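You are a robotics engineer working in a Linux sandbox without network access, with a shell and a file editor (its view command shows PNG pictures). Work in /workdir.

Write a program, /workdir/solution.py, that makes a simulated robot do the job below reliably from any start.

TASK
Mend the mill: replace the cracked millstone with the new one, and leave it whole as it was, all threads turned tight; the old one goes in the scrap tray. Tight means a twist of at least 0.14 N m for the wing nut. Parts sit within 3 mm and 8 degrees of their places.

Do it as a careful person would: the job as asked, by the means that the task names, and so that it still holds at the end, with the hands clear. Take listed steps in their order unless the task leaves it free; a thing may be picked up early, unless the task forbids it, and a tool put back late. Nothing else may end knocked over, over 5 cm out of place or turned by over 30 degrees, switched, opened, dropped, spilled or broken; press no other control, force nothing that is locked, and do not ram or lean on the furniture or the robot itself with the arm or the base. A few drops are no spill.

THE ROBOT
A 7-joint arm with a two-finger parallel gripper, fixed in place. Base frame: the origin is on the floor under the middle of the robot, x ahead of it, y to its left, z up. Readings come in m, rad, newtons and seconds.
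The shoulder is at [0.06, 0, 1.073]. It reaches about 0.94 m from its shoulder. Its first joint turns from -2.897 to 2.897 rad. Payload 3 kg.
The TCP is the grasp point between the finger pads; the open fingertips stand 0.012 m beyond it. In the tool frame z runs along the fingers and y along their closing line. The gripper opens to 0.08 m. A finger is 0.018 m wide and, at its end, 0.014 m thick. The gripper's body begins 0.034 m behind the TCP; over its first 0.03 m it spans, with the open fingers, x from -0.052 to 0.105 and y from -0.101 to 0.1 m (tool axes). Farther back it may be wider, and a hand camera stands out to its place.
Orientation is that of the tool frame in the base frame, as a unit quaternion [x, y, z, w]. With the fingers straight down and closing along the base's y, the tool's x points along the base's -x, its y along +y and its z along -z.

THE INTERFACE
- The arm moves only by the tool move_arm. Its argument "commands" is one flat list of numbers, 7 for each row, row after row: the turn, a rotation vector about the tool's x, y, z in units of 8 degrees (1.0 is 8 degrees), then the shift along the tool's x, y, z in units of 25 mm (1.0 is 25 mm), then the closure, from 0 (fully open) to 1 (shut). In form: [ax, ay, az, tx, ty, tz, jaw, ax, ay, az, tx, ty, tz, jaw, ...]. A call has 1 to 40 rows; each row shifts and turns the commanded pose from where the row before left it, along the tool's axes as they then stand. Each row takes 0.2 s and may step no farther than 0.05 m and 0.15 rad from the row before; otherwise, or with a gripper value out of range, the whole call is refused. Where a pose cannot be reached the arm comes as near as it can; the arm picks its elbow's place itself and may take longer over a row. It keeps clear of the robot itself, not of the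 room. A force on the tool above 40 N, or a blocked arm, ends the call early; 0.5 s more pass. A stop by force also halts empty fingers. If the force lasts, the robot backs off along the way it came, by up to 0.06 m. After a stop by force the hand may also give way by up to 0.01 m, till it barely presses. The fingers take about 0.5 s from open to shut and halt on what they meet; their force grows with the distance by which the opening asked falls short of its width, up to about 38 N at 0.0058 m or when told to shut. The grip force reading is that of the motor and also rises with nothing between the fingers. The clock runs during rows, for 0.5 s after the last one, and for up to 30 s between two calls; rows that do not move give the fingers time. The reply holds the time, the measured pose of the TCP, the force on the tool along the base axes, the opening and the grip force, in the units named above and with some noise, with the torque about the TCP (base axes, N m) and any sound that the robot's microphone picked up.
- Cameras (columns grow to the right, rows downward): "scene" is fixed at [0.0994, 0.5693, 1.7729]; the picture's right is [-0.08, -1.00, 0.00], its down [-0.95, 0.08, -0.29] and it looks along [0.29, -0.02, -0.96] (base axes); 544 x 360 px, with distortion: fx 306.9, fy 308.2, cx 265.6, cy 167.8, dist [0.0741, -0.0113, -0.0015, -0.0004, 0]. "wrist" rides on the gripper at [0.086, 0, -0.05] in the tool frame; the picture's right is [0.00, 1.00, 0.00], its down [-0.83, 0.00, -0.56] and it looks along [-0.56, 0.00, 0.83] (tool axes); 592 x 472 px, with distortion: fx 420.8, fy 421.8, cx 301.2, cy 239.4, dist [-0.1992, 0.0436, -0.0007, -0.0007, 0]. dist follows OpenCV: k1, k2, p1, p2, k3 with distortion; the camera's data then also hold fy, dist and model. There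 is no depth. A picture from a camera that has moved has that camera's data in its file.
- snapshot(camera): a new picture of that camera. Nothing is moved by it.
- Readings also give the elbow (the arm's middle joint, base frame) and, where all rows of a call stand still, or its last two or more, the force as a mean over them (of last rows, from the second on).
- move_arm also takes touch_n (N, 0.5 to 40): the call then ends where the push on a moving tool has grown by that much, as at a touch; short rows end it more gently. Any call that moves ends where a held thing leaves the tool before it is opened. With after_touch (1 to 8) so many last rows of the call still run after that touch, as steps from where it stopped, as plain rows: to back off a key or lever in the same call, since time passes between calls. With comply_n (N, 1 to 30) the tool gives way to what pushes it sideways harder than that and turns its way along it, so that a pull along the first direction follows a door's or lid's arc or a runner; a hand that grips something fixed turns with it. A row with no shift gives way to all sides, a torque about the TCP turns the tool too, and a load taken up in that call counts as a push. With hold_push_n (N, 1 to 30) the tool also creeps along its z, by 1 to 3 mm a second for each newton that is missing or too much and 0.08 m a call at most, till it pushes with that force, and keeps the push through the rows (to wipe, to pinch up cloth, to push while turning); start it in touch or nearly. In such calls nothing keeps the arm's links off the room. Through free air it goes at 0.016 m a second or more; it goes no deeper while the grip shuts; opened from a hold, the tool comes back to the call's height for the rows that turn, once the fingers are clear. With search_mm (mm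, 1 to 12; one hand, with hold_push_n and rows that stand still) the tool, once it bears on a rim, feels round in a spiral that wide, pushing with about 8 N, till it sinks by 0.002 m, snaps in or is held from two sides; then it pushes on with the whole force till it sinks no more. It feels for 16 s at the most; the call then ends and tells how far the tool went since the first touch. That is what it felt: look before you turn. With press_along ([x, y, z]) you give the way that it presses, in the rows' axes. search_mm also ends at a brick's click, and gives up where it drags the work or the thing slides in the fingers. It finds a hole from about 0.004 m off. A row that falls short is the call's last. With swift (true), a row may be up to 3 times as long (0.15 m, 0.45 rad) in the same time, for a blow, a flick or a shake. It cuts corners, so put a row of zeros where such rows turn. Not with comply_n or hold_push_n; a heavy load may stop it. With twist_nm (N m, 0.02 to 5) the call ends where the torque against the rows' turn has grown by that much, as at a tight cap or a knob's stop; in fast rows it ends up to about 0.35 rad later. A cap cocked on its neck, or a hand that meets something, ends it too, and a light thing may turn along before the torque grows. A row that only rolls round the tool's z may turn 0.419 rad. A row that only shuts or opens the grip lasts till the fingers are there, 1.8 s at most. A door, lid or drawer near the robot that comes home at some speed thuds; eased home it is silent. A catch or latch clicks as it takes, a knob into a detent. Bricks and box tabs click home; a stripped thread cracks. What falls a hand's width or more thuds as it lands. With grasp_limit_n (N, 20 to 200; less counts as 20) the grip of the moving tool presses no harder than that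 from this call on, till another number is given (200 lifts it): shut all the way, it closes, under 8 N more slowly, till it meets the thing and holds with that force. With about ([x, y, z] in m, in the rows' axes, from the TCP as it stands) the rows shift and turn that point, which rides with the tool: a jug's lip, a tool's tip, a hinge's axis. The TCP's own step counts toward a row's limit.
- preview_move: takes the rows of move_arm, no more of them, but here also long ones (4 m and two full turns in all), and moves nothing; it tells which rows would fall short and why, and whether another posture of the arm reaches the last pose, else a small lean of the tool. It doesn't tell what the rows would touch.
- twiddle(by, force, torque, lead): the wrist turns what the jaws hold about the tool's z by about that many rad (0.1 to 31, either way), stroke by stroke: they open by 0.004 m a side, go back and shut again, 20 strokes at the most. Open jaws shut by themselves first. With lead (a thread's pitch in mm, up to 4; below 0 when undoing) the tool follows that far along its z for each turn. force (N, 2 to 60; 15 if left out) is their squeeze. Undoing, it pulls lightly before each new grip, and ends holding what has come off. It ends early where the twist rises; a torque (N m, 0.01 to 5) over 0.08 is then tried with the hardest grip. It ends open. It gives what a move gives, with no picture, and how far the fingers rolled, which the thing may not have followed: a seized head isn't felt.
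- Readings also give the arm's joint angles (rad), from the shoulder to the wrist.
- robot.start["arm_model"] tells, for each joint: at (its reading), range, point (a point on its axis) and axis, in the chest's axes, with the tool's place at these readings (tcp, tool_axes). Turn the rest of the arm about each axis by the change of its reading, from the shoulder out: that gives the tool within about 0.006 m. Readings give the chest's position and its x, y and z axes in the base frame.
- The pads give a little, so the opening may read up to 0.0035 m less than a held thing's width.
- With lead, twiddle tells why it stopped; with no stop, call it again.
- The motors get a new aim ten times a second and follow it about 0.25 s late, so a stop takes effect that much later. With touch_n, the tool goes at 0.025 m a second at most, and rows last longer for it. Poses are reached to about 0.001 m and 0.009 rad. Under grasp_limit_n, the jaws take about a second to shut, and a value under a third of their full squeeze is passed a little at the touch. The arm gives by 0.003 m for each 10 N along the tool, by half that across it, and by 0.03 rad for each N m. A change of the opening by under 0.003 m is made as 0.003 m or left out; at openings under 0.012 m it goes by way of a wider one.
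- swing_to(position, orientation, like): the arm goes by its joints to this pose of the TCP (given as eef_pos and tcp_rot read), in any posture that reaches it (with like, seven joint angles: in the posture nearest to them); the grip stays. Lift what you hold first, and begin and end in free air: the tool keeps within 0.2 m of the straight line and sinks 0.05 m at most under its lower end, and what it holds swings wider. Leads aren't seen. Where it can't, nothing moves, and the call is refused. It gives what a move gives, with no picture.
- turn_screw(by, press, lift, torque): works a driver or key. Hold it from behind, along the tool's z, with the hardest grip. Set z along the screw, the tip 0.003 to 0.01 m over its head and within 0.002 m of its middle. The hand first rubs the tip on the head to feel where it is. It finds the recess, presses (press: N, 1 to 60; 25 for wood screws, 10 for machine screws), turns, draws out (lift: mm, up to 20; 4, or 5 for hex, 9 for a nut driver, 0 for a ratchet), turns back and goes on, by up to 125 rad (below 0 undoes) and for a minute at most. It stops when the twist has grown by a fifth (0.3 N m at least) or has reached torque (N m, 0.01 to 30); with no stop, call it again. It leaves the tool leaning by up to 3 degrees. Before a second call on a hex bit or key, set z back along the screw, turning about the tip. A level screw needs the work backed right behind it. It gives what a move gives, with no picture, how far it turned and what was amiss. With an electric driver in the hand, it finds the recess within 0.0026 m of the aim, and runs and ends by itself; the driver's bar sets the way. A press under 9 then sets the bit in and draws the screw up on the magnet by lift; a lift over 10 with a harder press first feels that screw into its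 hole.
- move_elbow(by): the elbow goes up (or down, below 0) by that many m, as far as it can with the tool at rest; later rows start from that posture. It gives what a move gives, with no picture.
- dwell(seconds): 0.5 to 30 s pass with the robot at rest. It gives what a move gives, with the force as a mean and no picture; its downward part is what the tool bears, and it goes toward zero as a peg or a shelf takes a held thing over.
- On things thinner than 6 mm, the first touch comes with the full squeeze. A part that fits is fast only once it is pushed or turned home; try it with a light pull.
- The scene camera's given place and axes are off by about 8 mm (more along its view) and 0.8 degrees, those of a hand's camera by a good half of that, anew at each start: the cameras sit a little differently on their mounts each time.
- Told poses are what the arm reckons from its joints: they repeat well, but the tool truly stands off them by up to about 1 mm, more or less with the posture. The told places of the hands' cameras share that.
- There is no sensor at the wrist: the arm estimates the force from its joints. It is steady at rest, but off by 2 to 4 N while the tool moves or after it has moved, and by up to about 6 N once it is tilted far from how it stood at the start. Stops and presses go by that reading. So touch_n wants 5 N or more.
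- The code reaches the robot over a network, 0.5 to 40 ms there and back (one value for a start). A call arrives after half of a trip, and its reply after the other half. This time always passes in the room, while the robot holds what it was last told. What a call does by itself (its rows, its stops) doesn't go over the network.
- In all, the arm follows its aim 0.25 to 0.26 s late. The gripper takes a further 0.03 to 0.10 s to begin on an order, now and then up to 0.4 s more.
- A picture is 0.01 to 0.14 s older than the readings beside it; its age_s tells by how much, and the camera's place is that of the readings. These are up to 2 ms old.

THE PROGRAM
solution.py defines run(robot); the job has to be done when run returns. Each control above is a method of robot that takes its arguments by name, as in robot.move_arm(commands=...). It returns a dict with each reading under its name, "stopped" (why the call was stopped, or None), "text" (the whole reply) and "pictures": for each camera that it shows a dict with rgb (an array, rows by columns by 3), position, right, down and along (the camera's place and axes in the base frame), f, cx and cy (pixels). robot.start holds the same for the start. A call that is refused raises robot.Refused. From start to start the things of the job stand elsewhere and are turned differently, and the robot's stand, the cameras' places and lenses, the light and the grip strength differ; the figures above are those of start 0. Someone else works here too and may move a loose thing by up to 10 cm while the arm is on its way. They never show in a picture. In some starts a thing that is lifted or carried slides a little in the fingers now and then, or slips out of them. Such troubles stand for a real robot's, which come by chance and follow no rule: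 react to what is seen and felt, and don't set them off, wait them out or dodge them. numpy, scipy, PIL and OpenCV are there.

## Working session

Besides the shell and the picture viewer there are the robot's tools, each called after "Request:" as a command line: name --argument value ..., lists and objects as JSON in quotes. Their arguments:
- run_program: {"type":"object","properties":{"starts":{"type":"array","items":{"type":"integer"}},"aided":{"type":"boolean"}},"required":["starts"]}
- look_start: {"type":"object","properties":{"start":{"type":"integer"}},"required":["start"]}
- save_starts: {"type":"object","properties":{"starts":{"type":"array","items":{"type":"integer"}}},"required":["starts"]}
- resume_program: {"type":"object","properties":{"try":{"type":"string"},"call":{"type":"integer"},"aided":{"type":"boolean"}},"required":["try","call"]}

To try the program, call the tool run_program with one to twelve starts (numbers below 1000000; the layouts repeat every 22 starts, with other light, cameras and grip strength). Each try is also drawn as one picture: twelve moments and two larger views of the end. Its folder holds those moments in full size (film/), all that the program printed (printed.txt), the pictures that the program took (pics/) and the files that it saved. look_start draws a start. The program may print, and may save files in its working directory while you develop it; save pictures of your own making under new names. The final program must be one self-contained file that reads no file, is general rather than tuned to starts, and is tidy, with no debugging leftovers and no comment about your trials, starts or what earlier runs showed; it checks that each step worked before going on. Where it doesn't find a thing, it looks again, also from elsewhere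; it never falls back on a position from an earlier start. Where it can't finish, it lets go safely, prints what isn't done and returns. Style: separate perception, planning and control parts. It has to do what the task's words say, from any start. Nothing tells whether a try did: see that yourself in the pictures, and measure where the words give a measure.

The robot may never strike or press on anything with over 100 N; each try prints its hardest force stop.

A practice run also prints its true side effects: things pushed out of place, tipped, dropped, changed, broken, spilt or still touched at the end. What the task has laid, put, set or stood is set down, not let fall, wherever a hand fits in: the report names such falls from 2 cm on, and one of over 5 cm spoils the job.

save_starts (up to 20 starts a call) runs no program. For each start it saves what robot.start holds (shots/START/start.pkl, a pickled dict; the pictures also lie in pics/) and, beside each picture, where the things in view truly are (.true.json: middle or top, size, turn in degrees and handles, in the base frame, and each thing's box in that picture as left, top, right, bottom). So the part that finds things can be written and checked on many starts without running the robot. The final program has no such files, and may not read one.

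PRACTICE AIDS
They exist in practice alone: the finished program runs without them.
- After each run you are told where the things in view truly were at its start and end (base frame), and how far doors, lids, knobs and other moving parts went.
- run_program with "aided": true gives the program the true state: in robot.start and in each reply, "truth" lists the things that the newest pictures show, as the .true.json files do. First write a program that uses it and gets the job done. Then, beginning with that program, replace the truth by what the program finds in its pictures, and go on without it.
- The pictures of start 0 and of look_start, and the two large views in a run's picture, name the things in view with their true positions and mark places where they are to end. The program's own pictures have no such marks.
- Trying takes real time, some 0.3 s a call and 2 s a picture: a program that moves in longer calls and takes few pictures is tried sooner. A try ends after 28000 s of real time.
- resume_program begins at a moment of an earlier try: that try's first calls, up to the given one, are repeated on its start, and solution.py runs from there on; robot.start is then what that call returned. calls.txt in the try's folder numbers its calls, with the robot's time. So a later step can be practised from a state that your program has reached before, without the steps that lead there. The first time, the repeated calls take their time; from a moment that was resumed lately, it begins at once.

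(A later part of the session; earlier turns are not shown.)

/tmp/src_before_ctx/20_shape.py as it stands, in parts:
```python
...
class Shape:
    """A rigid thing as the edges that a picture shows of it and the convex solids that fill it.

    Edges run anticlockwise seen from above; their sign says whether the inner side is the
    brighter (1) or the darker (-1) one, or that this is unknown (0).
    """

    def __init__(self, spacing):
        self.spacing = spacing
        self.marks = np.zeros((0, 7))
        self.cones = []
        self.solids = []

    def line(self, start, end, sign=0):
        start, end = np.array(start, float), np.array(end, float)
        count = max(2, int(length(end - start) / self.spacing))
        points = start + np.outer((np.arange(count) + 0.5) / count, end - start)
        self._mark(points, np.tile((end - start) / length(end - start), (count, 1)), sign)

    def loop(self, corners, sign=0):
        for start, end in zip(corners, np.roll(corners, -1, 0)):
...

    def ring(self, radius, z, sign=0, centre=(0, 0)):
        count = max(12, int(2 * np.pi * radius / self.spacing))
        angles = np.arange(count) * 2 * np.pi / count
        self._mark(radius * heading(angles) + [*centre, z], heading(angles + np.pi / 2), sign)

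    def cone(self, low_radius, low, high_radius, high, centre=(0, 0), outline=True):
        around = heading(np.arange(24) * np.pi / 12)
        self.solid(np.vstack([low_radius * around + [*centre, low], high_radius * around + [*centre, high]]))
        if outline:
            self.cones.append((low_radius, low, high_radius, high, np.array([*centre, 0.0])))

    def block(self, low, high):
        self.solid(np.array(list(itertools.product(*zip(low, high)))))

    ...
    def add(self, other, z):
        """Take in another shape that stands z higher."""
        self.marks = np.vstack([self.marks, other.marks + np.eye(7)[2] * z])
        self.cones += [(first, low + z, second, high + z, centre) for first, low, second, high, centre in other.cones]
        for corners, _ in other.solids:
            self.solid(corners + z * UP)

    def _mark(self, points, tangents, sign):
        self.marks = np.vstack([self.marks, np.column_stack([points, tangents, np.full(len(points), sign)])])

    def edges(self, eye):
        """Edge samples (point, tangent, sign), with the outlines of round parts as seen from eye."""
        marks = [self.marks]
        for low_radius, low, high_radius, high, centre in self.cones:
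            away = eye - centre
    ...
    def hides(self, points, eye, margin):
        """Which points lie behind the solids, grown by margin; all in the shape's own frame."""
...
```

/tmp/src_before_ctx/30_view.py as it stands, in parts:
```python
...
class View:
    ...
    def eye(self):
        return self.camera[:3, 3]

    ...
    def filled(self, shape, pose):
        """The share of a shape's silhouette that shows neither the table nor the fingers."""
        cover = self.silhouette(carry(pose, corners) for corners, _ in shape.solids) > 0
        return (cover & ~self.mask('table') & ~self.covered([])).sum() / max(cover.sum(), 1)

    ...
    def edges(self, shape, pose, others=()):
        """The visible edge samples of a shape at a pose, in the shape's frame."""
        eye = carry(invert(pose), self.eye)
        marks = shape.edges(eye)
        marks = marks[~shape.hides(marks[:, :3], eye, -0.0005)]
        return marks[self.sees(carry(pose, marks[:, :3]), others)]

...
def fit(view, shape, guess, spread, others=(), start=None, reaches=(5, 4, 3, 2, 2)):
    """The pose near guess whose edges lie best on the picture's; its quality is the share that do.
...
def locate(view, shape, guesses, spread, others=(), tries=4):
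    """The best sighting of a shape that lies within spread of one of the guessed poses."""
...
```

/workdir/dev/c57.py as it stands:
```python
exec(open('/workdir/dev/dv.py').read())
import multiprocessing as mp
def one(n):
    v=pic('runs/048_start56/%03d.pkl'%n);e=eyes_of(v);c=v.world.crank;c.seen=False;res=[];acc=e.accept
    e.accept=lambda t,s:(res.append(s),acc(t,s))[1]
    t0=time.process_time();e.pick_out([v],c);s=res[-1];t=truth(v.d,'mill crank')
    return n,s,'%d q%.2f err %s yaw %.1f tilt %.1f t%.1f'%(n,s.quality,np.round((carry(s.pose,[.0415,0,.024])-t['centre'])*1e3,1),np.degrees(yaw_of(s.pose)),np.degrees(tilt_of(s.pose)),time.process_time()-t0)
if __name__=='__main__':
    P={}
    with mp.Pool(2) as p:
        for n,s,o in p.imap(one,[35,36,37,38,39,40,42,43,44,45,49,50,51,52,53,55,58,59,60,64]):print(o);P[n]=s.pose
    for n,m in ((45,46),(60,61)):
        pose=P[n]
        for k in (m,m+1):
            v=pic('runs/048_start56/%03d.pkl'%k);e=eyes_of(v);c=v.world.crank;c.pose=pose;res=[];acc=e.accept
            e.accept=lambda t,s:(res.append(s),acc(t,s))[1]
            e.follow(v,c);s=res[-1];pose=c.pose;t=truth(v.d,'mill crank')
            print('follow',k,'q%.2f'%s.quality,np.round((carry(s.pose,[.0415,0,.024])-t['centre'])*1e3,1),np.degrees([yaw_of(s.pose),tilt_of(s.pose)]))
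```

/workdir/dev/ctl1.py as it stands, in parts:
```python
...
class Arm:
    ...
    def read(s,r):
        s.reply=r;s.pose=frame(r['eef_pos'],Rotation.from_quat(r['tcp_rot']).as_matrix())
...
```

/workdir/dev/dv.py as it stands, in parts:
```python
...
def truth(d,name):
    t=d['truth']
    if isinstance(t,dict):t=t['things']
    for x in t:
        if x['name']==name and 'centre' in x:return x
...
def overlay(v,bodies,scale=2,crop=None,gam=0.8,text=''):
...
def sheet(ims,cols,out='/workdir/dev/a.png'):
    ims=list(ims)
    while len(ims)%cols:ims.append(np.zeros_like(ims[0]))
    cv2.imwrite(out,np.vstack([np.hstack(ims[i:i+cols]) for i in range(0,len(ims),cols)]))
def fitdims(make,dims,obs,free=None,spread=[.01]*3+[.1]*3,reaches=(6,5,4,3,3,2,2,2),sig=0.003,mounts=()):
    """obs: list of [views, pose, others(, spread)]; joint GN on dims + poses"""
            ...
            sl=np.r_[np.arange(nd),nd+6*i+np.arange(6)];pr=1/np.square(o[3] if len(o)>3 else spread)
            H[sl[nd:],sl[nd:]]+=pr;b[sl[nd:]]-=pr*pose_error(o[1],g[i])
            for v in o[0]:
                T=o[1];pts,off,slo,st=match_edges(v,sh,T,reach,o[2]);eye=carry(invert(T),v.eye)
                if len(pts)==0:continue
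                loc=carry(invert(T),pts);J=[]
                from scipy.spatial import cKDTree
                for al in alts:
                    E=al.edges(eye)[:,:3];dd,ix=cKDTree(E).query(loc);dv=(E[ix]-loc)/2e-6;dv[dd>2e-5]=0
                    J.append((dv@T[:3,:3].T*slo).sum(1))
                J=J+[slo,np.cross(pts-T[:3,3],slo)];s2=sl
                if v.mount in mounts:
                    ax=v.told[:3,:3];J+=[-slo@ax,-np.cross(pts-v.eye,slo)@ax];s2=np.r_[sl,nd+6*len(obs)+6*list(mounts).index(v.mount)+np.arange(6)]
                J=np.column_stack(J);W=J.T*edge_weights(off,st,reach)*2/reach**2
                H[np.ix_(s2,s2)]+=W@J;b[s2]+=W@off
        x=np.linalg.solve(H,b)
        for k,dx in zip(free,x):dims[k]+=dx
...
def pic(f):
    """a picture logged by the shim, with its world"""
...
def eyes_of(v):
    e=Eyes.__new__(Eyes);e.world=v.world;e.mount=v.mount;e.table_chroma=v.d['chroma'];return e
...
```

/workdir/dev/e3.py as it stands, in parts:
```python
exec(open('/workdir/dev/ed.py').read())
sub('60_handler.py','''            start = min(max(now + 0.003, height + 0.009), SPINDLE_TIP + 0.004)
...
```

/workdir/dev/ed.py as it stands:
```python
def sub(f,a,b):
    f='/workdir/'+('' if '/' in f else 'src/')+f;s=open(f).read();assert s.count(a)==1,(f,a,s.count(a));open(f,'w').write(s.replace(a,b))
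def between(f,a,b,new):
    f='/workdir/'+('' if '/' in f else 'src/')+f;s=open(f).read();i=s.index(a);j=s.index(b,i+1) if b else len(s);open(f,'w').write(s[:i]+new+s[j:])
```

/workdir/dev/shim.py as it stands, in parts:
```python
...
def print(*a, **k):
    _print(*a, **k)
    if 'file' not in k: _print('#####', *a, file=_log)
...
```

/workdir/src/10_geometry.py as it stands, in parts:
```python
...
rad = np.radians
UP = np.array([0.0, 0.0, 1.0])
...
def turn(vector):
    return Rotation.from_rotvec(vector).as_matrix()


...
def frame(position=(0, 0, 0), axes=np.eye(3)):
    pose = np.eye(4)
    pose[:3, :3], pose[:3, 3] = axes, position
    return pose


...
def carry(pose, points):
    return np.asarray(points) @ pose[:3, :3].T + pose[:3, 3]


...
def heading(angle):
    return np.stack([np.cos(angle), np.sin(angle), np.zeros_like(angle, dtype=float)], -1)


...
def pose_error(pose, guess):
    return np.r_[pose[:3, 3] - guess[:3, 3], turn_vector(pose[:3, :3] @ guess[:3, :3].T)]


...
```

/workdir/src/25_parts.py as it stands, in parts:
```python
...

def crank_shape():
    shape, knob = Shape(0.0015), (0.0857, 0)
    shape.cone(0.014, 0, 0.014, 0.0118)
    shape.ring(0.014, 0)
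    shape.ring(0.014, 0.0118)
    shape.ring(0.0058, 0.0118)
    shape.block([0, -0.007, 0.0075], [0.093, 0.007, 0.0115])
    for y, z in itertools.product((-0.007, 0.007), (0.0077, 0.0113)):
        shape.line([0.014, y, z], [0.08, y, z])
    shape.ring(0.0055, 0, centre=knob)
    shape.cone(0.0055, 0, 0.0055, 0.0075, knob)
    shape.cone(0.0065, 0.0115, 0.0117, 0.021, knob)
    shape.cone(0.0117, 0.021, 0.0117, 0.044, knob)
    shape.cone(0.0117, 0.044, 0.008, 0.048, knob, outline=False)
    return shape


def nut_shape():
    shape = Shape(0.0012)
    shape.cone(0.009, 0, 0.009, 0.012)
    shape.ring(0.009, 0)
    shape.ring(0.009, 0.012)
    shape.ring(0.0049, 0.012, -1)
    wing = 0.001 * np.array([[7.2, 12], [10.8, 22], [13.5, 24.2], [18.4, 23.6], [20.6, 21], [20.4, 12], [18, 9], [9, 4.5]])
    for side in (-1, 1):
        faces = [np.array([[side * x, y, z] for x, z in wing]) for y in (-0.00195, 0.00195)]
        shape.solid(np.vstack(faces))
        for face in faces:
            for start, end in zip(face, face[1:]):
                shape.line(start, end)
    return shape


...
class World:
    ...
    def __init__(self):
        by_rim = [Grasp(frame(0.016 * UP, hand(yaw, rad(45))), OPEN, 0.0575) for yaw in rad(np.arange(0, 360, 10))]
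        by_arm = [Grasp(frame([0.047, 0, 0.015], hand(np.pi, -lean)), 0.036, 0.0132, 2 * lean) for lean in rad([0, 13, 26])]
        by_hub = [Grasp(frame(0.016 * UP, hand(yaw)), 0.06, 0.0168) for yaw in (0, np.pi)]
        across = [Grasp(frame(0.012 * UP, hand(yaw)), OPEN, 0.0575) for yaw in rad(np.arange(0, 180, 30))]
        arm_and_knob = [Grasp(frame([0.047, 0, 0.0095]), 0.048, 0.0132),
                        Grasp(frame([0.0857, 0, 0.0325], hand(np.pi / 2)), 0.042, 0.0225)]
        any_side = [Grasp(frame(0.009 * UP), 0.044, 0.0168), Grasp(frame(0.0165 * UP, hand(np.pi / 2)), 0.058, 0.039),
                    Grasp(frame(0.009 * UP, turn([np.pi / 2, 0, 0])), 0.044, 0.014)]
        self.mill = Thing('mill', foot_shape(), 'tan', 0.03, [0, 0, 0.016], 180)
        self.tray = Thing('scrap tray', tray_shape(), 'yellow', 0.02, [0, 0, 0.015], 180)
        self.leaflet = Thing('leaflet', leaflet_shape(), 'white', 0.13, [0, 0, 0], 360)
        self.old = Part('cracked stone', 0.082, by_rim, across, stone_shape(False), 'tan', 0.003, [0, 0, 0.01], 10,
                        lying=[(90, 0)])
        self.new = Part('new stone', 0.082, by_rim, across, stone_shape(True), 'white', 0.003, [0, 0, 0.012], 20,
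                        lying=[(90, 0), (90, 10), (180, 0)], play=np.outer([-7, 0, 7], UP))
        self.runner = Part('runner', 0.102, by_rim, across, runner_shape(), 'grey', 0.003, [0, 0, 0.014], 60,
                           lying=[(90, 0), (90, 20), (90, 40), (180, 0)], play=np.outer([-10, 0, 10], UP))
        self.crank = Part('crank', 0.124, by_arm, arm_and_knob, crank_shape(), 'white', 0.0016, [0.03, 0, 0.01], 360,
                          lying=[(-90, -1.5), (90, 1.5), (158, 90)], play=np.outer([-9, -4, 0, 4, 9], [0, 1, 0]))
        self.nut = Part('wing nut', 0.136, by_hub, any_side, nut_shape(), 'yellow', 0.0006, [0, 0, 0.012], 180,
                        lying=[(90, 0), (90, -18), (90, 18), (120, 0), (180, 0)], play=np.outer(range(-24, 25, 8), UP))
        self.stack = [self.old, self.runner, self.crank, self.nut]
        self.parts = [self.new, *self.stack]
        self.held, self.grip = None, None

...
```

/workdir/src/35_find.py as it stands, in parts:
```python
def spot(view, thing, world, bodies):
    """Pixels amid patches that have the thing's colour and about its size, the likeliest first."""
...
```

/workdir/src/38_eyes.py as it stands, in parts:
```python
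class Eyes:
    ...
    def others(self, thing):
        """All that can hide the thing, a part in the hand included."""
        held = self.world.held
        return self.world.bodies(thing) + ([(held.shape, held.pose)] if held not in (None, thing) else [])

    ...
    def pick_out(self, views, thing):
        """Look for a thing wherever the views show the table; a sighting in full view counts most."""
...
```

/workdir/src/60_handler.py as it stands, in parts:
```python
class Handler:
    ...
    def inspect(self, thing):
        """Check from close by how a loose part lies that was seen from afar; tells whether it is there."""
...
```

View /workdir/dev/a.png

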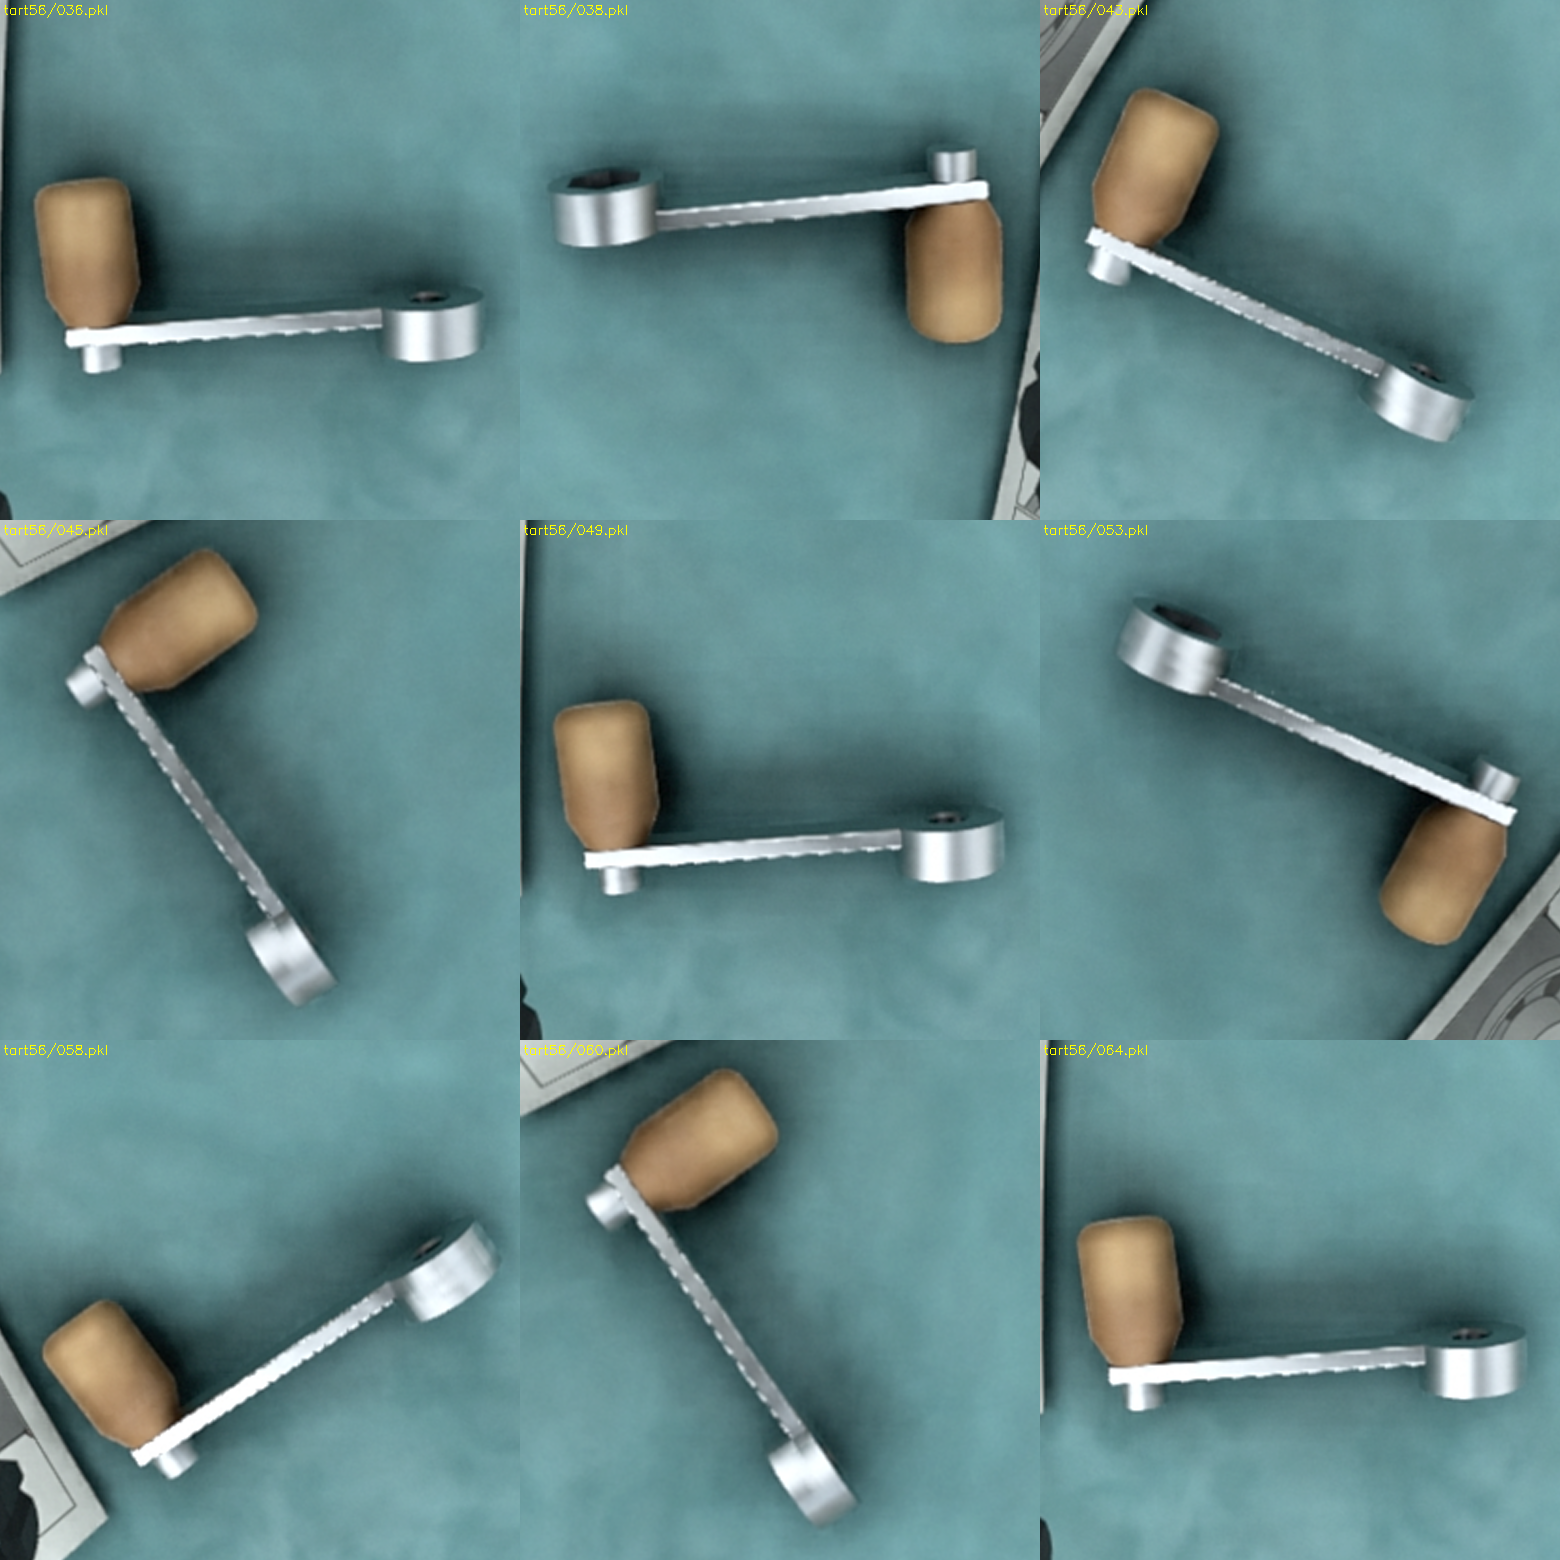

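```bash
cd /workdir; cat > dev/c59.py <<'EOF'
exec(open('/workdir/dev/dv.py').read())
import multiprocessing as mp
def true_pose(t):
    for roll in (91,):
        T=frame(axes=turn(UP*rad(t['yaw']))@turn([rad(-roll),0,0])@turn(UP*rad(-1.5)));T[:3,3]=t['centre']-T[:3,:3]@[.0415,0,.024]
    return T
def one(n):
    v=pic('runs/048_start56/%03d.pkl'%n);e=eyes_of(v);c=v.world.crank;t=truth(v.d,'mill crank')
    T=true_pose(t);oth=e.others(c)
    s=locate(v,c.shape,[T],[.003,.003,.001,.02,.02,.05],oth)
    px=spot(v,c,v.world,oth)
    c.seen=False;res=[];acc=e.accept
    e.accept=lambda t,s:(res.append(s),acc(t,s))[1]
    e.pick_out([v],c);s2=res[-1]
    a=overlay(v,[(c.shape,s.pose)],crop=520,text='q%.2f e%.1f'%(s.quality,s.evidence))
    b=overlay(v,[(c.shape,s2.pose)],scale=1,text='q%.2f e%.1f'%(s2.quality,s2.evidence))
    for p in px:cv2.circle(b,tuple(map(int,p)),5,(0,0,255),2)
    print(n,np.round((carry(s.pose,[.0415,0,.024])-t['centre'])*1e3,1),np.degrees(pose_error(s.pose,T)[3:]),v.filled(c.shape,s.pose))
    return a,cv2.resize(b,(520,520))
if __name__=='__main__':
    with mp.Pool(2) as p:r=p.map(one,[36,38,45,53,58,60])
    sheet([x for y in r for x in y],4)
EOF
OMP_NUM_THREADS=1 python dev/c59.py
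```

```text
36 [-1.1 -0.7  0.3] [ 0.4828 -0.0713  0.6422] 0.48692278813665374
45 [-6.8  2.6  0. ] [-0.1448 -0.0971 -0.5685] 0.45484949832775917
58 [-1.2  0.1 -0.2] [ 0.4799  0.3791 -0.0363] 0.5007114215496055
38 [7.8 8.3 0.2] [ 0.0958 -0.2107 -0.6582] 0.27760079094803913
53 [ 9.7 12.5  0.6] [ 0.2287 -0.5826  0.7714] 0.2143641555018669
60 [-0.6  0.   0. ] [-0.44   -0.21   -0.0267] 0.538630538264372
```

View /workdir/dev/a.png

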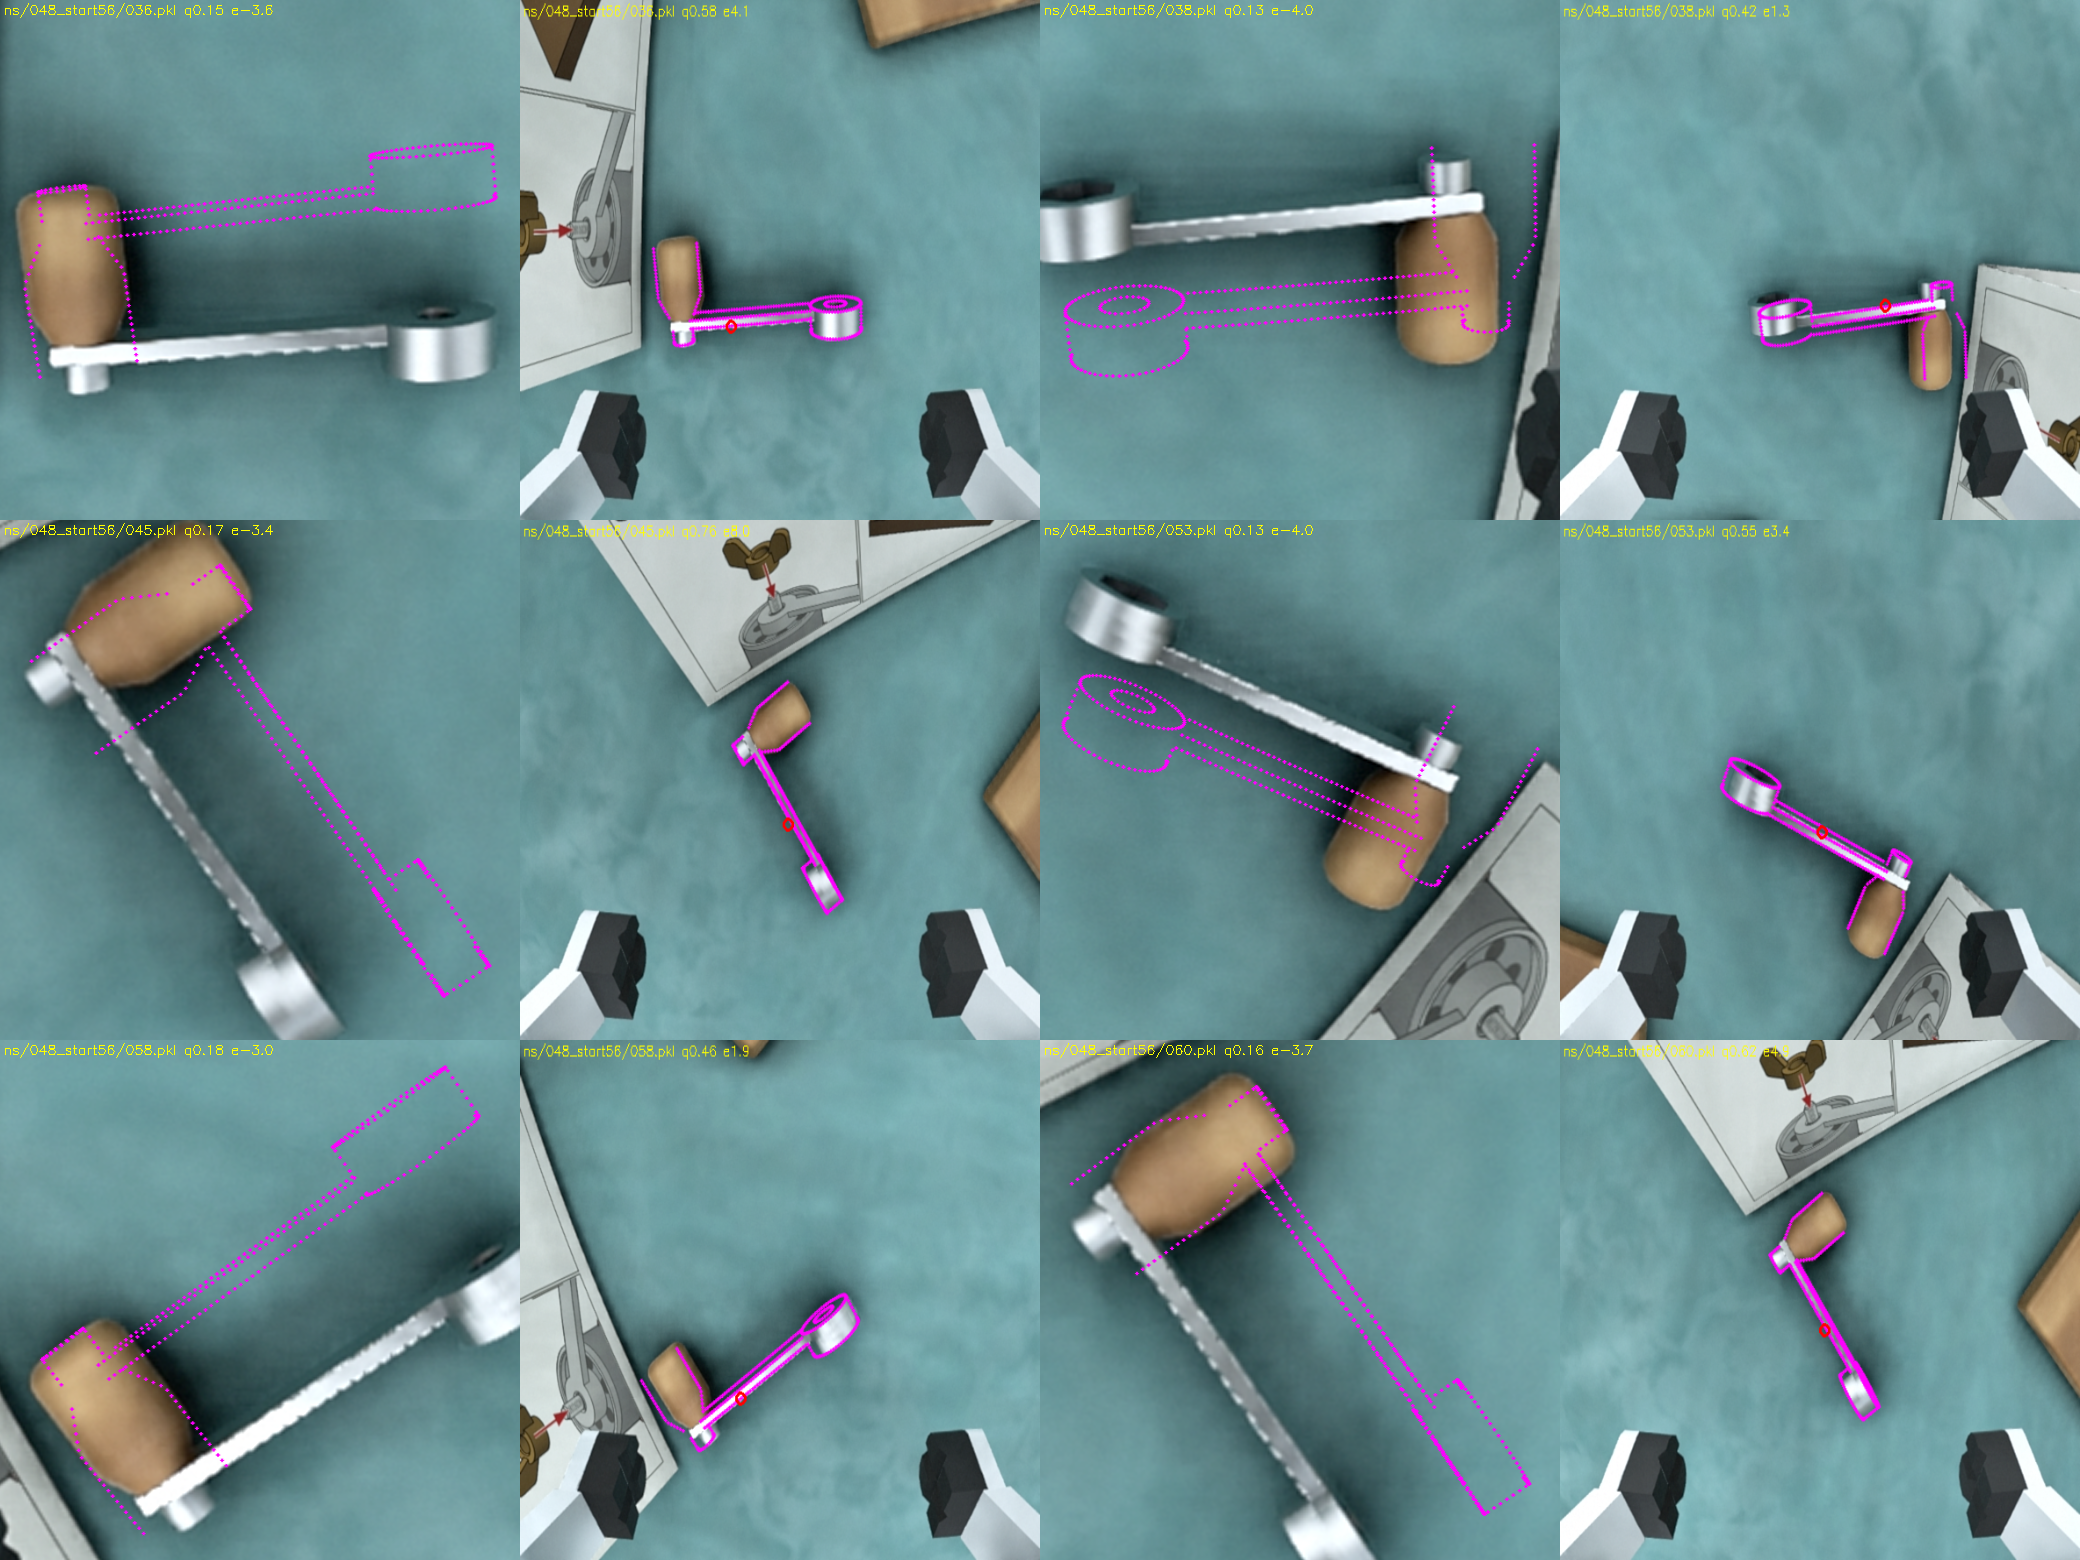

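```bash
cd /workdir; cp -r src /tmp/src_before_crank; cat dev/reg.py; cat > /tmp/e.py <<'EOF'
exec(open('/workdir/dev/ed.py').read())
f='src/20_shape.py'
sub(f,'''    brighter (1) or the darker (-1) one, or that this is unknown (0).
    """
''','''    brighter (1) or the darker (-1) one, or that this is unknown (0). A rounded edge shows only
    where it is part of the outline; an edge of polished steel only while it faces upward.
    """
''')
sub(f,'''        self.marks = np.zeros((0, 7))
        self.cones = []
''','''        self.marks = np.zeros((0, 11))
        self.cones = []
''')
sub(f,'''    def line(self, start, end, sign=0):''','''    def line(self, start, end, sign=0, facing=(0, 0, 0)):''')
sub(f,'''(count, 1)), sign)

    def loop''','''(count, 1)), sign, False, facing)

    def loop''')
sub(f,'''    def ring(self, radius, z, sign=0, centre=(0, 0)):''','''    def ring(self, radius, z, sign=0, centre=(0, 0), rounded=False):''')
sub(f,'''heading(angles + np.pi / 2), sign)''','''heading(angles + np.pi / 2), sign, rounded, (0, 0, 0))''')
sub(f,'np.eye(7)[2] * z','np.eye(11)[2] * z')
sub(f,'''    def _mark(self, points, tangents, sign):
        self.marks = np.vstack([self.marks, np.column_stack([points, tangents, np.full(len(points), sign)])])

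    def edges(self, eye):
        """Edge samples (point, tangent, sign), with the outlines of round parts as seen from eye."""
        marks = [self.marks]
''','''    def _mark(self, points, tangents, sign, rounded, facing):
        kind = np.tile([sign, rounded, *facing], (len(points), 1))
        self.marks = np.vstack([self.marks, np.hstack([points, tangents, kind])])

    def edges(self, eye, up):
        """Edge samples (point, tangent, sign), with the outlines of round parts as seen from eye."""
        shown, rounded = self.marks[:, 8:] @ up >= 0, self.marks[:, 7] > 0
        if rounded.any():
            points = self.marks[rounded, :3]
            shown[rounded] = ~self.hides(points, 2 * points.mean(0) - eye, -0.0004)
        marks = [self.marks[shown, :7]]
''')
sub('src/30_view.py','marks = shape.edges(eye)','marks = shape.edges(eye, pose[2, :3])')
sub('dev/dv.py','E=al.edges(eye)[:,:3]','E=al.edges(eye,T[2,:3])[:,:3]')
EOF
python /tmp/e.py; cat > dev/c60.py <<'EOF'
exec(open('/workdir/dev/dv.py').read())
def make(kx=.0857,r=.0117,r0=.0075,z1=.021,z2=.044,r3=.008,z3=.048,zb=.0077,zt=.0115,end=.093,rs=.0055,rh=.014,zh=.0118,w=.007,zs=0):
    shape, knob = Shape(0.0015), (kx, 0)
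    shape.cone(rh, 0, rh, zh)
    shape.ring(rh, 0)
    shape.ring(rh, zh)
    shape.ring(0.0058, zh)
    shape.block([0, -w, zb], [end, w, zt])
    for y, (z,up) in itertools.product((-w, w), ((zb,-1), (zt,1))):
        shape.line([0.014, y, z], [0.092, y, z],facing=(0,np.sign(y),up))
    shape.line([end,w,zb],[end,w,zt],facing=(0,1,-.5));shape.line([end,-w,zb],[end,-w,zt],facing=(0,-1,-.5))
    shape.ring(rs, zs, centre=knob)
    shape.cone(rs, zs, rs, zb, knob)
    shape.cone(r0, zt, r, z1, knob)
    shape.cone(r, z1, r, z2, knob)
    shape.cone(r, z2, r3, z3, knob)
    shape.ring(r,z2,centre=knob,rounded=True);shape.ring(r3,z3,centre=knob,rounded=True)
    return shape
def true_pose(t):
    T=frame(axes=turn(UP*rad(t['yaw']))@turn([rad(91),0,0])@turn(UP*rad(-1.5)));T[:3,3]=t['centre']-T[:3,:3]@[.0415,0,.024]
    return T
if __name__=='__main__':
    vs=[pic('runs/048_start56/%03d.pkl'%n) for n in (36,38,43,45,49,53,58,60)]
    T=true_pose(truth(vs[0].d,'mill crank'));sh=make()
    obs=[]
    for v in vs:
        s=locate(v,sh,[T],[.002,.002,.001,.02,.02,.03]);obs.append([[v],s.pose,[],[.002,.002,.001,.02,.02,.03]]);print(round(s.quality,2),pose_error(s.pose,T),v.filled(sh,s.pose))
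    import inspect
    d={k:p.default for k,p in inspect.signature(make).parameters.items()}
    d=fitdims(make,d,obs,free=['kx','r','r0','z1','z2','r3','z3','zb','zt','end','rs','rh','zs'],reaches=(4,3,3,2,2,2),sig=.001)
    sh=make(**d);ims=[]
    for v,o in zip(vs,obs):
        s=fit(v,sh,o[1],o[3]);ims.append(overlay(v,[(sh,s.pose)],crop=680,text='q%.2f'%s.quality));print(pose_error(s.pose,T))
    sheet(ims[:6],3)
EOF
OMP_NUM_THREADS=1 python dev/c60.py
```

```text
# replay all logged looks with the current perception; usage: reg.py [filter] [runs...]
exec(open('/workdir/dev/dv.py').read())
import re,multiprocessing as mp,inspect
N={'mill':'seed mill foot','new stone':'new millstone','cracked stone':'cracked millstone','runner':'runner stone','crank':'mill crank','wing nut':'wing nut','scrap tray':'scrap tray'}
M={'mill':[0,0,.075],'new stone':[0,0,.01],'cracked stone':[0,0,.01],'runner':[0,0,.014],'crank':[.0415,0,.024],'wing nut':[0,0,.0122],'scrap tray':[0,0,.004]}
def cases(runs):
    out=[]
    for r in runs:
        n=None;seen=[];going=False
        for l in open(r+'/log.txt'):
            if l.startswith('=====') and 'find the mill' not in l:going=True
            m=re.match(r'c\d+ pic (\d+)',l)
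            if m:n=m.group(1);seen=[]
            m=re.match(r'\s+SEE (.*?) q([\d.]+)',l)
            if m and going and m.group(1) not in seen:seen.append(m.group(1));out.append((r,n,m.group(1),float(m.group(2))))
    return out
def nominal(th,grip):
    g=min(th.grasps,key=lambda g:length(turn_vector((g.tool@grip)[:3,:3])))
    return g if length(turn_vector((g.tool@grip)[:3,:3]))<0.6 else g._replace(tool=invert(grip))
def one(c):
    r,n,name,q0=c
    v=pic(f'{r}/{n}.pkl');w=v.world;e=eyes_of(v);th=[t for t in (w.mill,w.tray,*w.parts) if t.name==name][0]
    if not v.d['truth']:return None
    res=[];acc=e.accept
    def accept(t,s):
        if t is th:res.append(s)
        return acc(t,s)
    e.accept=accept
    if w.held:w.held.pose=v.tool@w.grip
    t0=time.process_time()
    if th is w.held:
        kind='grip';e.measure_grip(v,*([nominal(th,w.grip)] if 'grasp' in inspect.signature(e.measure_grip).parameters else []))
    elif th.seen and not getattr(th,'fallen',False):kind='on' if th in w.mounted() else 'follow';e.follow(v,th)
    else:kind='search';e.search(v,th)
    dt=time.process_time()-t0;s=res[-1];x=[x for x in v.d['truth'] if x['name']==N[name]]
    if not x:return (c,kind,s.quality,np.full(3,9.),0,0,dt)
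    x=x[0];return (c,kind,s.quality,carry(s.pose,M[name])-x.get('centre',x.get('top')),np.degrees(wrap(yaw_of(s.pose)-rad(x['yaw']),th.symmetry)),np.degrees(tilt_of(s.pose))-(x.get('tilt') or 0),dt)
if __name__=='__main__':
    flt=sys.argv[1] if len(sys.argv)>1 else ''
    runs=sys.argv[2:] or sorted(os.path.dirname(f) for f in glob.glob('/workdir/runs/*/000.pkl'))
    cs=[c for c in cases(runs) if flt in c[2]]
    R=[r for r in mp.Pool(2).map(one,cs,1) if r]
    G=collections.defaultdict(list)
    for c,kind,q,err,dy,dtl,dt in R:
        bad=length(err)>0.0035 or (abs(dy)>4 and c[2]!='cracked stone') or abs(dtl)>5
        if bad or q<0.6:print(c[0][-10:],c[1],c[2],kind,'q%.2f (was %.2f)'%(q,c[3]),np.round(err*1e3,1),'yaw %.1f tilt %.1f'%(dy,dtl),'FALSE' if bad and q>=LIKELY else 'MISS' if not bad and q<LIKELY else '')
        if not bad:G[c[2],kind].append((q,length(err)*1e3,dt))
    for k,a in sorted(G.items()):a=np.array(a);print(k,len(a),'q min %.2f med %.2f; err med %.1f max %.1f; t %.1f'%(a[:,0].min(),np.median(a[:,0]),np.median(a[:,1]),a[:,1].max(),a[:,2].mean()))
0.7 [ 0.0005  0.0008 -0.0004  0.0016  0.0103 -0.0037] 0.7771902415575052
0.67 [ 0.0007  0.0006  0.0001 -0.0088  0.0118 -0.0104] 0.7723141458867396
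0.64 [-0.0002  0.0008 -0.0007  0.0005  0.0041 -0.0061] 0.8060155457924975
0.72 [ 0.002   0.0019 -0.      0.0598  0.0019 -0.0151] 0.8797546012269939
0.66 [-0.0008  0.0007  0.0003 -0.0015  0.0004 -0.0012] 0.7723622574169083
0.67 [ 0.0005  0.0006  0.0002 -0.0113  0.0119 -0.0106] 0.7926219015477715
0.6 [ 0.0004  0.0007 -0.     -0.0042  0.0127 -0.0034] 0.7999759730898607
0.77 [-0.0004  0.0014  0.0007  0.052  -0.0128 -0.0123] 0.937703141928494
kx=0.08497(0.22) r=0.01211(0.06) r0=0.00803(0.25) z1=0.02009(0.42) z2=0.04447(0.20) r3=0.00879(0.22) z3=0.04796(0.17) zb=0.00709(0.08) zt=0.01178(0.08) end=0.09162(0.28) rs=0.00574(0.16) rh=0.01395(0.08) zs=-0.00007(0.15)
[ 0.0005  0.0007 -0.0003 -0.006   0.0116 -0.0023]
[ 0.001   0.0009  0.0006 -0.0148  0.0191 -0.0112]
[ 0.0001  0.0008 -0.0007 -0.0086  0.0076 -0.0041]
[ 0.003   0.0019  0.0005  0.0778  0.0117 -0.0137]
[ 0.0008  0.0011 -0.0003 -0.0035  0.0127 -0.0017]
[ 0.0007  0.0008  0.0005 -0.0184  0.0156 -0.0102]
[ 0.0004  0.0006  0.0002 -0.0143  0.0163 -0.001 ]
[ 0.0002  0.0014  0.0006  0.0709  0.0001 -0.0133]
```

View /workdir/dev/a.png

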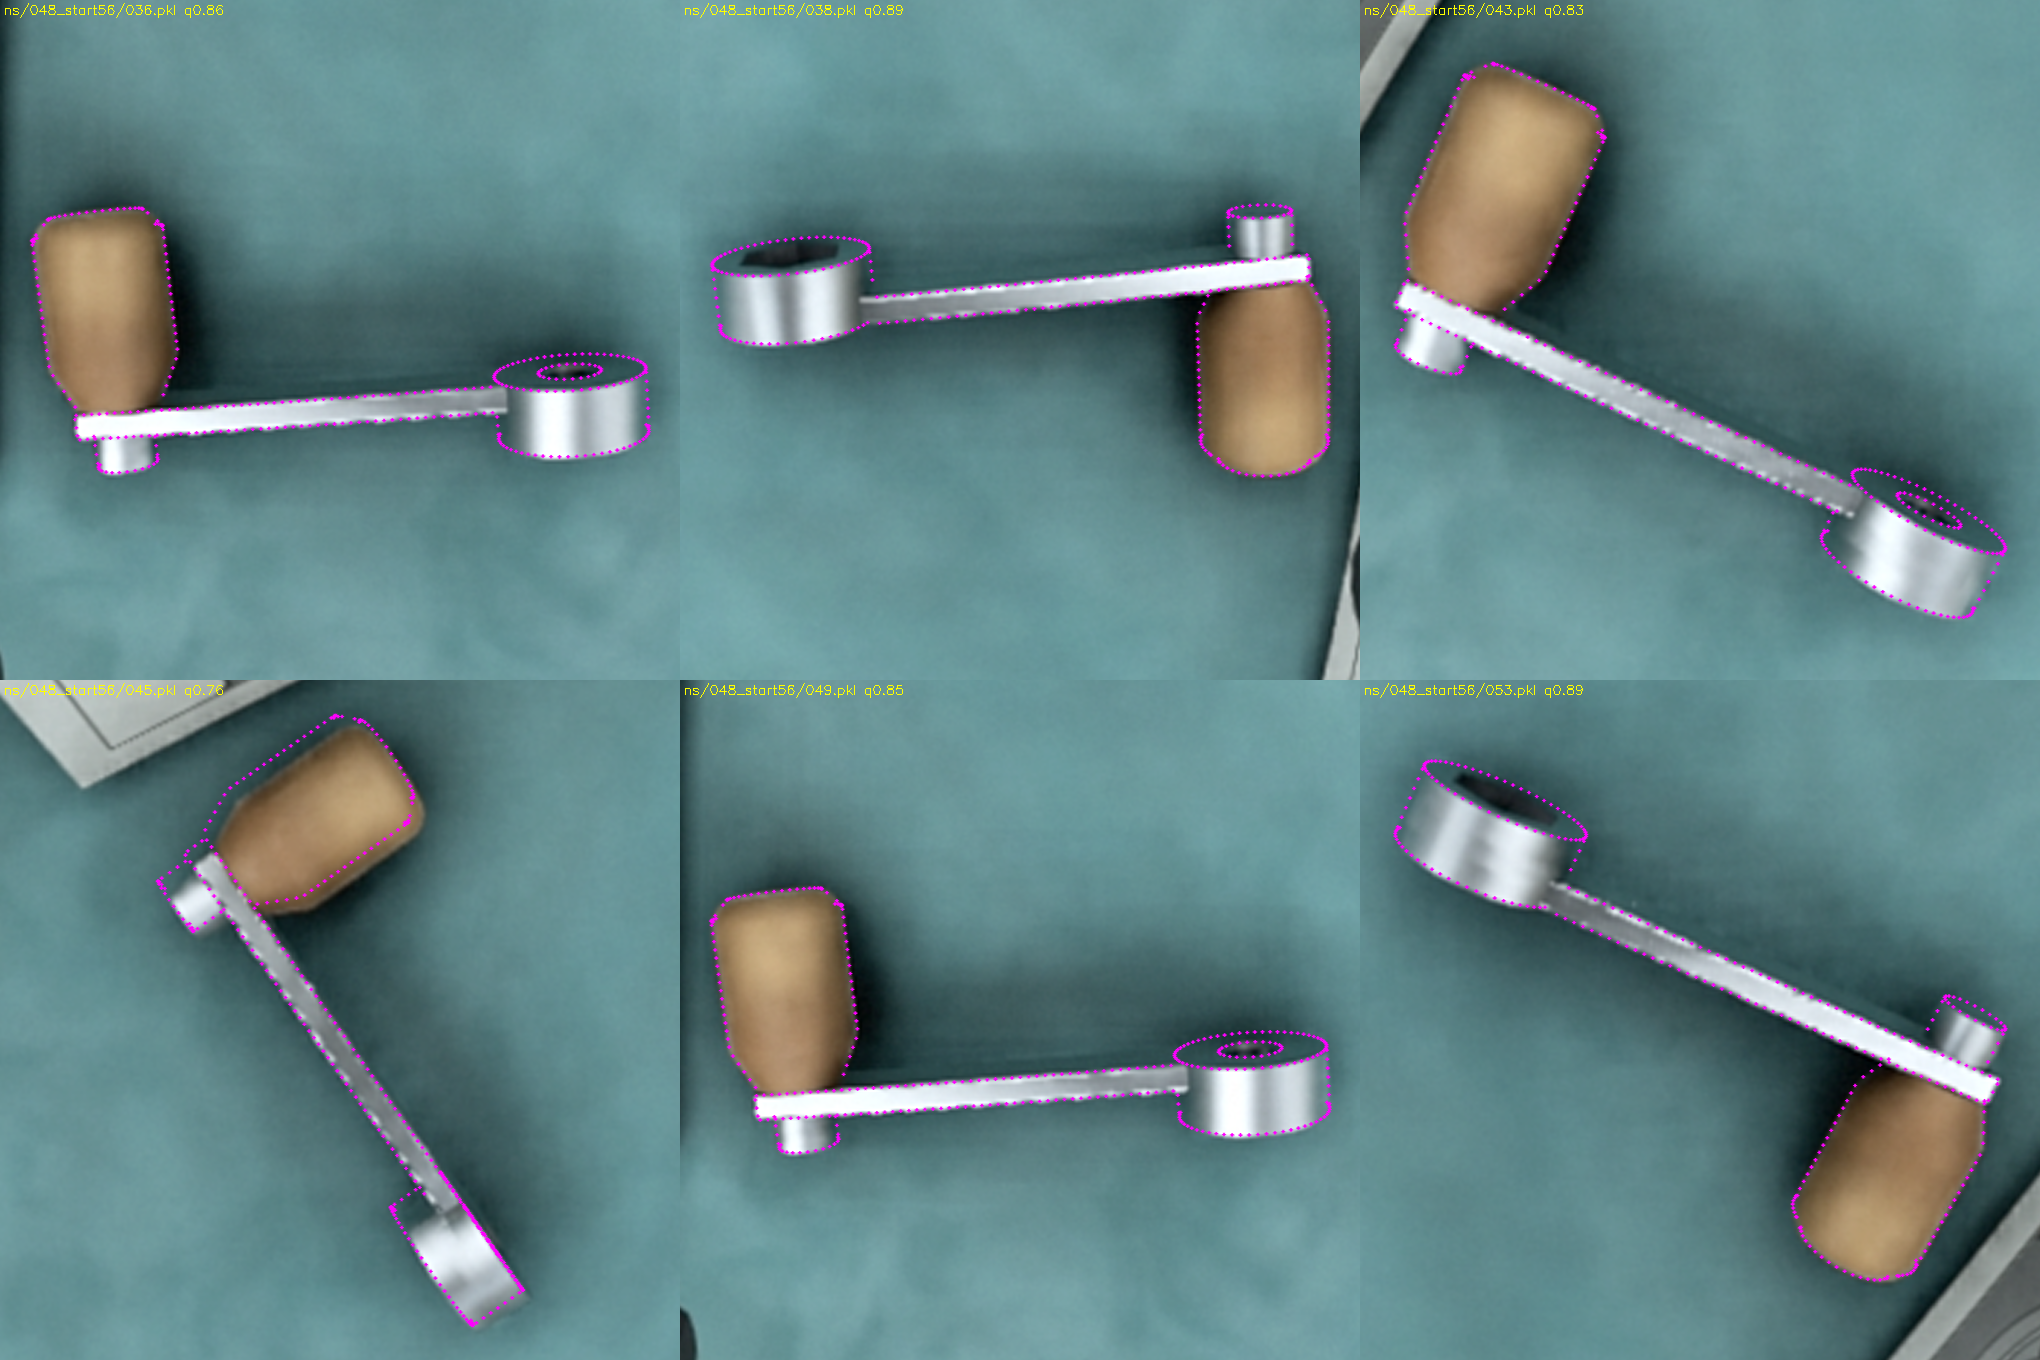

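```bash
cd /workdir; OMP_NUM_THREADS=1; export OMP_NUM_THREADS
cat > /tmp/e.py <<'EOF'
exec(open('/workdir/dev/ed.py').read())
f='src/25_parts.py'
s=open(f).read();a=s.index('def crank_shape');b=s.index('def nut_shape')
s=s[:a]+'''def crank_shape():
    shape, knob = Shape(0.003), (0.085, 0)
    shape.block([0, -0.007, 0.0071], [0.092, 0.007, 0.0118])
    for side, (z, up) in itertools.product((-1, 1), ((0.0071, -1), (0.0118, 1))):
        shape.line([0.014, side * 0.007, z], [0.092, side * 0.007, z], facing=(0, side, up))
    shape.spacing = 0.0015
    shape.cone(0.014, 0, 0.014, 0.0118)
    shape.ring(0.014, 0)
    shape.ring(0.014, 0.0118)
    shape.ring(0.0058, 0.0118)
    shape.ring(0.0057, 0, centre=knob)
    shape.cone(0.0057, 0, 0.0057, 0.0071, knob)
    profile = (0.008, 0.0118), (0.012, 0.020), (0.012, 0.0445), (0.0088, 0.048)
    for low, high in zip(profile, profile[1:]):
        shape.cone(*low, *high, knob)
    for radius, z in profile[2:]:
        shape.ring(radius, z, centre=knob, rounded=True)
    return shape


'''+s[b:]
s=s.replace('frame([0.0857, 0, 0.0325]','frame([0.085, 0, 0.0325]')
open(f,'w').write(s)
EOF
python /tmp/e.py; time python dev/c57.py; ls -d runs/*/000.pkl | wc -l
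```

```text
35 q0.75 err [-0.5 -0.2  0.7] yaw 4.2 tilt 90.3 t11.2
36 q0.80 err [-0.   0.8 -1.2] yaw 4.3 tilt 90.3 t34.2
37 q0.83 err [-1.1  0.2  1.4] yaw 5.3 tilt 89.9 t3.4
38 q0.86 err [0.7 0.5 0.6] yaw 4.2 tilt 90.1 t35.2
39 q0.78 err [-2.8  0.3  1.3] yaw 4.3 tilt 90.1 t7.1
40 q0.82 err [0.5 0.6 1.6] yaw 4.5 tilt 90.2 t35.8
42 q0.85 err [-0.1  1.4 -1.3] yaw 4.2 tilt 96.5 t12.2
43 q0.79 err [-0.5  0.6 -0.7] yaw 4.3 tilt 90.4 t36.4
44 q0.79 err [-1.4  1.   1.4] yaw 5.3 tilt 90.1 t11.6
45 q0.87 err [-0.1  1.3 -1.6] yaw 4.2 tilt 95.4 t27.6
49 q0.83 err [ 0.5  1.1 -1.2] yaw 4.7 tilt 90.6 t36.0
50 q0.79 err [-1.2 -0.2  1.2] yaw 5.1 tilt 90.3 t11.9
51 q0.89 err [0.4 0.3 0.6] yaw 4.4 tilt 89.7 t26.5
52 q0.81 err [2.6 0.6 0.2] yaw 1.7 tilt 98.2 t6.2
53 q0.82 err [-0.1  0.1 -0.8] yaw 5.1 tilt 90.3 t13.0
55 q0.73 err [-2.   0.6  0.1] yaw 5.3 tilt 90.4 t36.4
58 q0.76 err [-0.   0.9 -1.6] yaw 4.4 tilt 90.3 t35.2
59 q0.83 err [-0.8  0.5  0.9] yaw 5.4 tilt 90.0 t3.3
60 q0.88 err [-0.1  1.1 -1.2] yaw 4.3 tilt 95.1 t26.7
64 q0.80 err [-0.8  0.3 -1.6] yaw 4.2 tilt 90.4 t35.3
follow 46 q0.56 [ 0.  -0.9 -0.7] [ 7.6639 95.1479]
follow 47 q0.61 [-6.4  0.9 -2.4] [11.433  95.3093]
follow 61 q0.55 [ 0.4 -3.6 -1.2] [ 8.1961 95.1292]
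follow 62 q0.54 [-5.5 -1.6 -1.9] [15.9803 95.2507]
72
real	3m51.719s
user	6m55.677s
sys	0m32.313s
```

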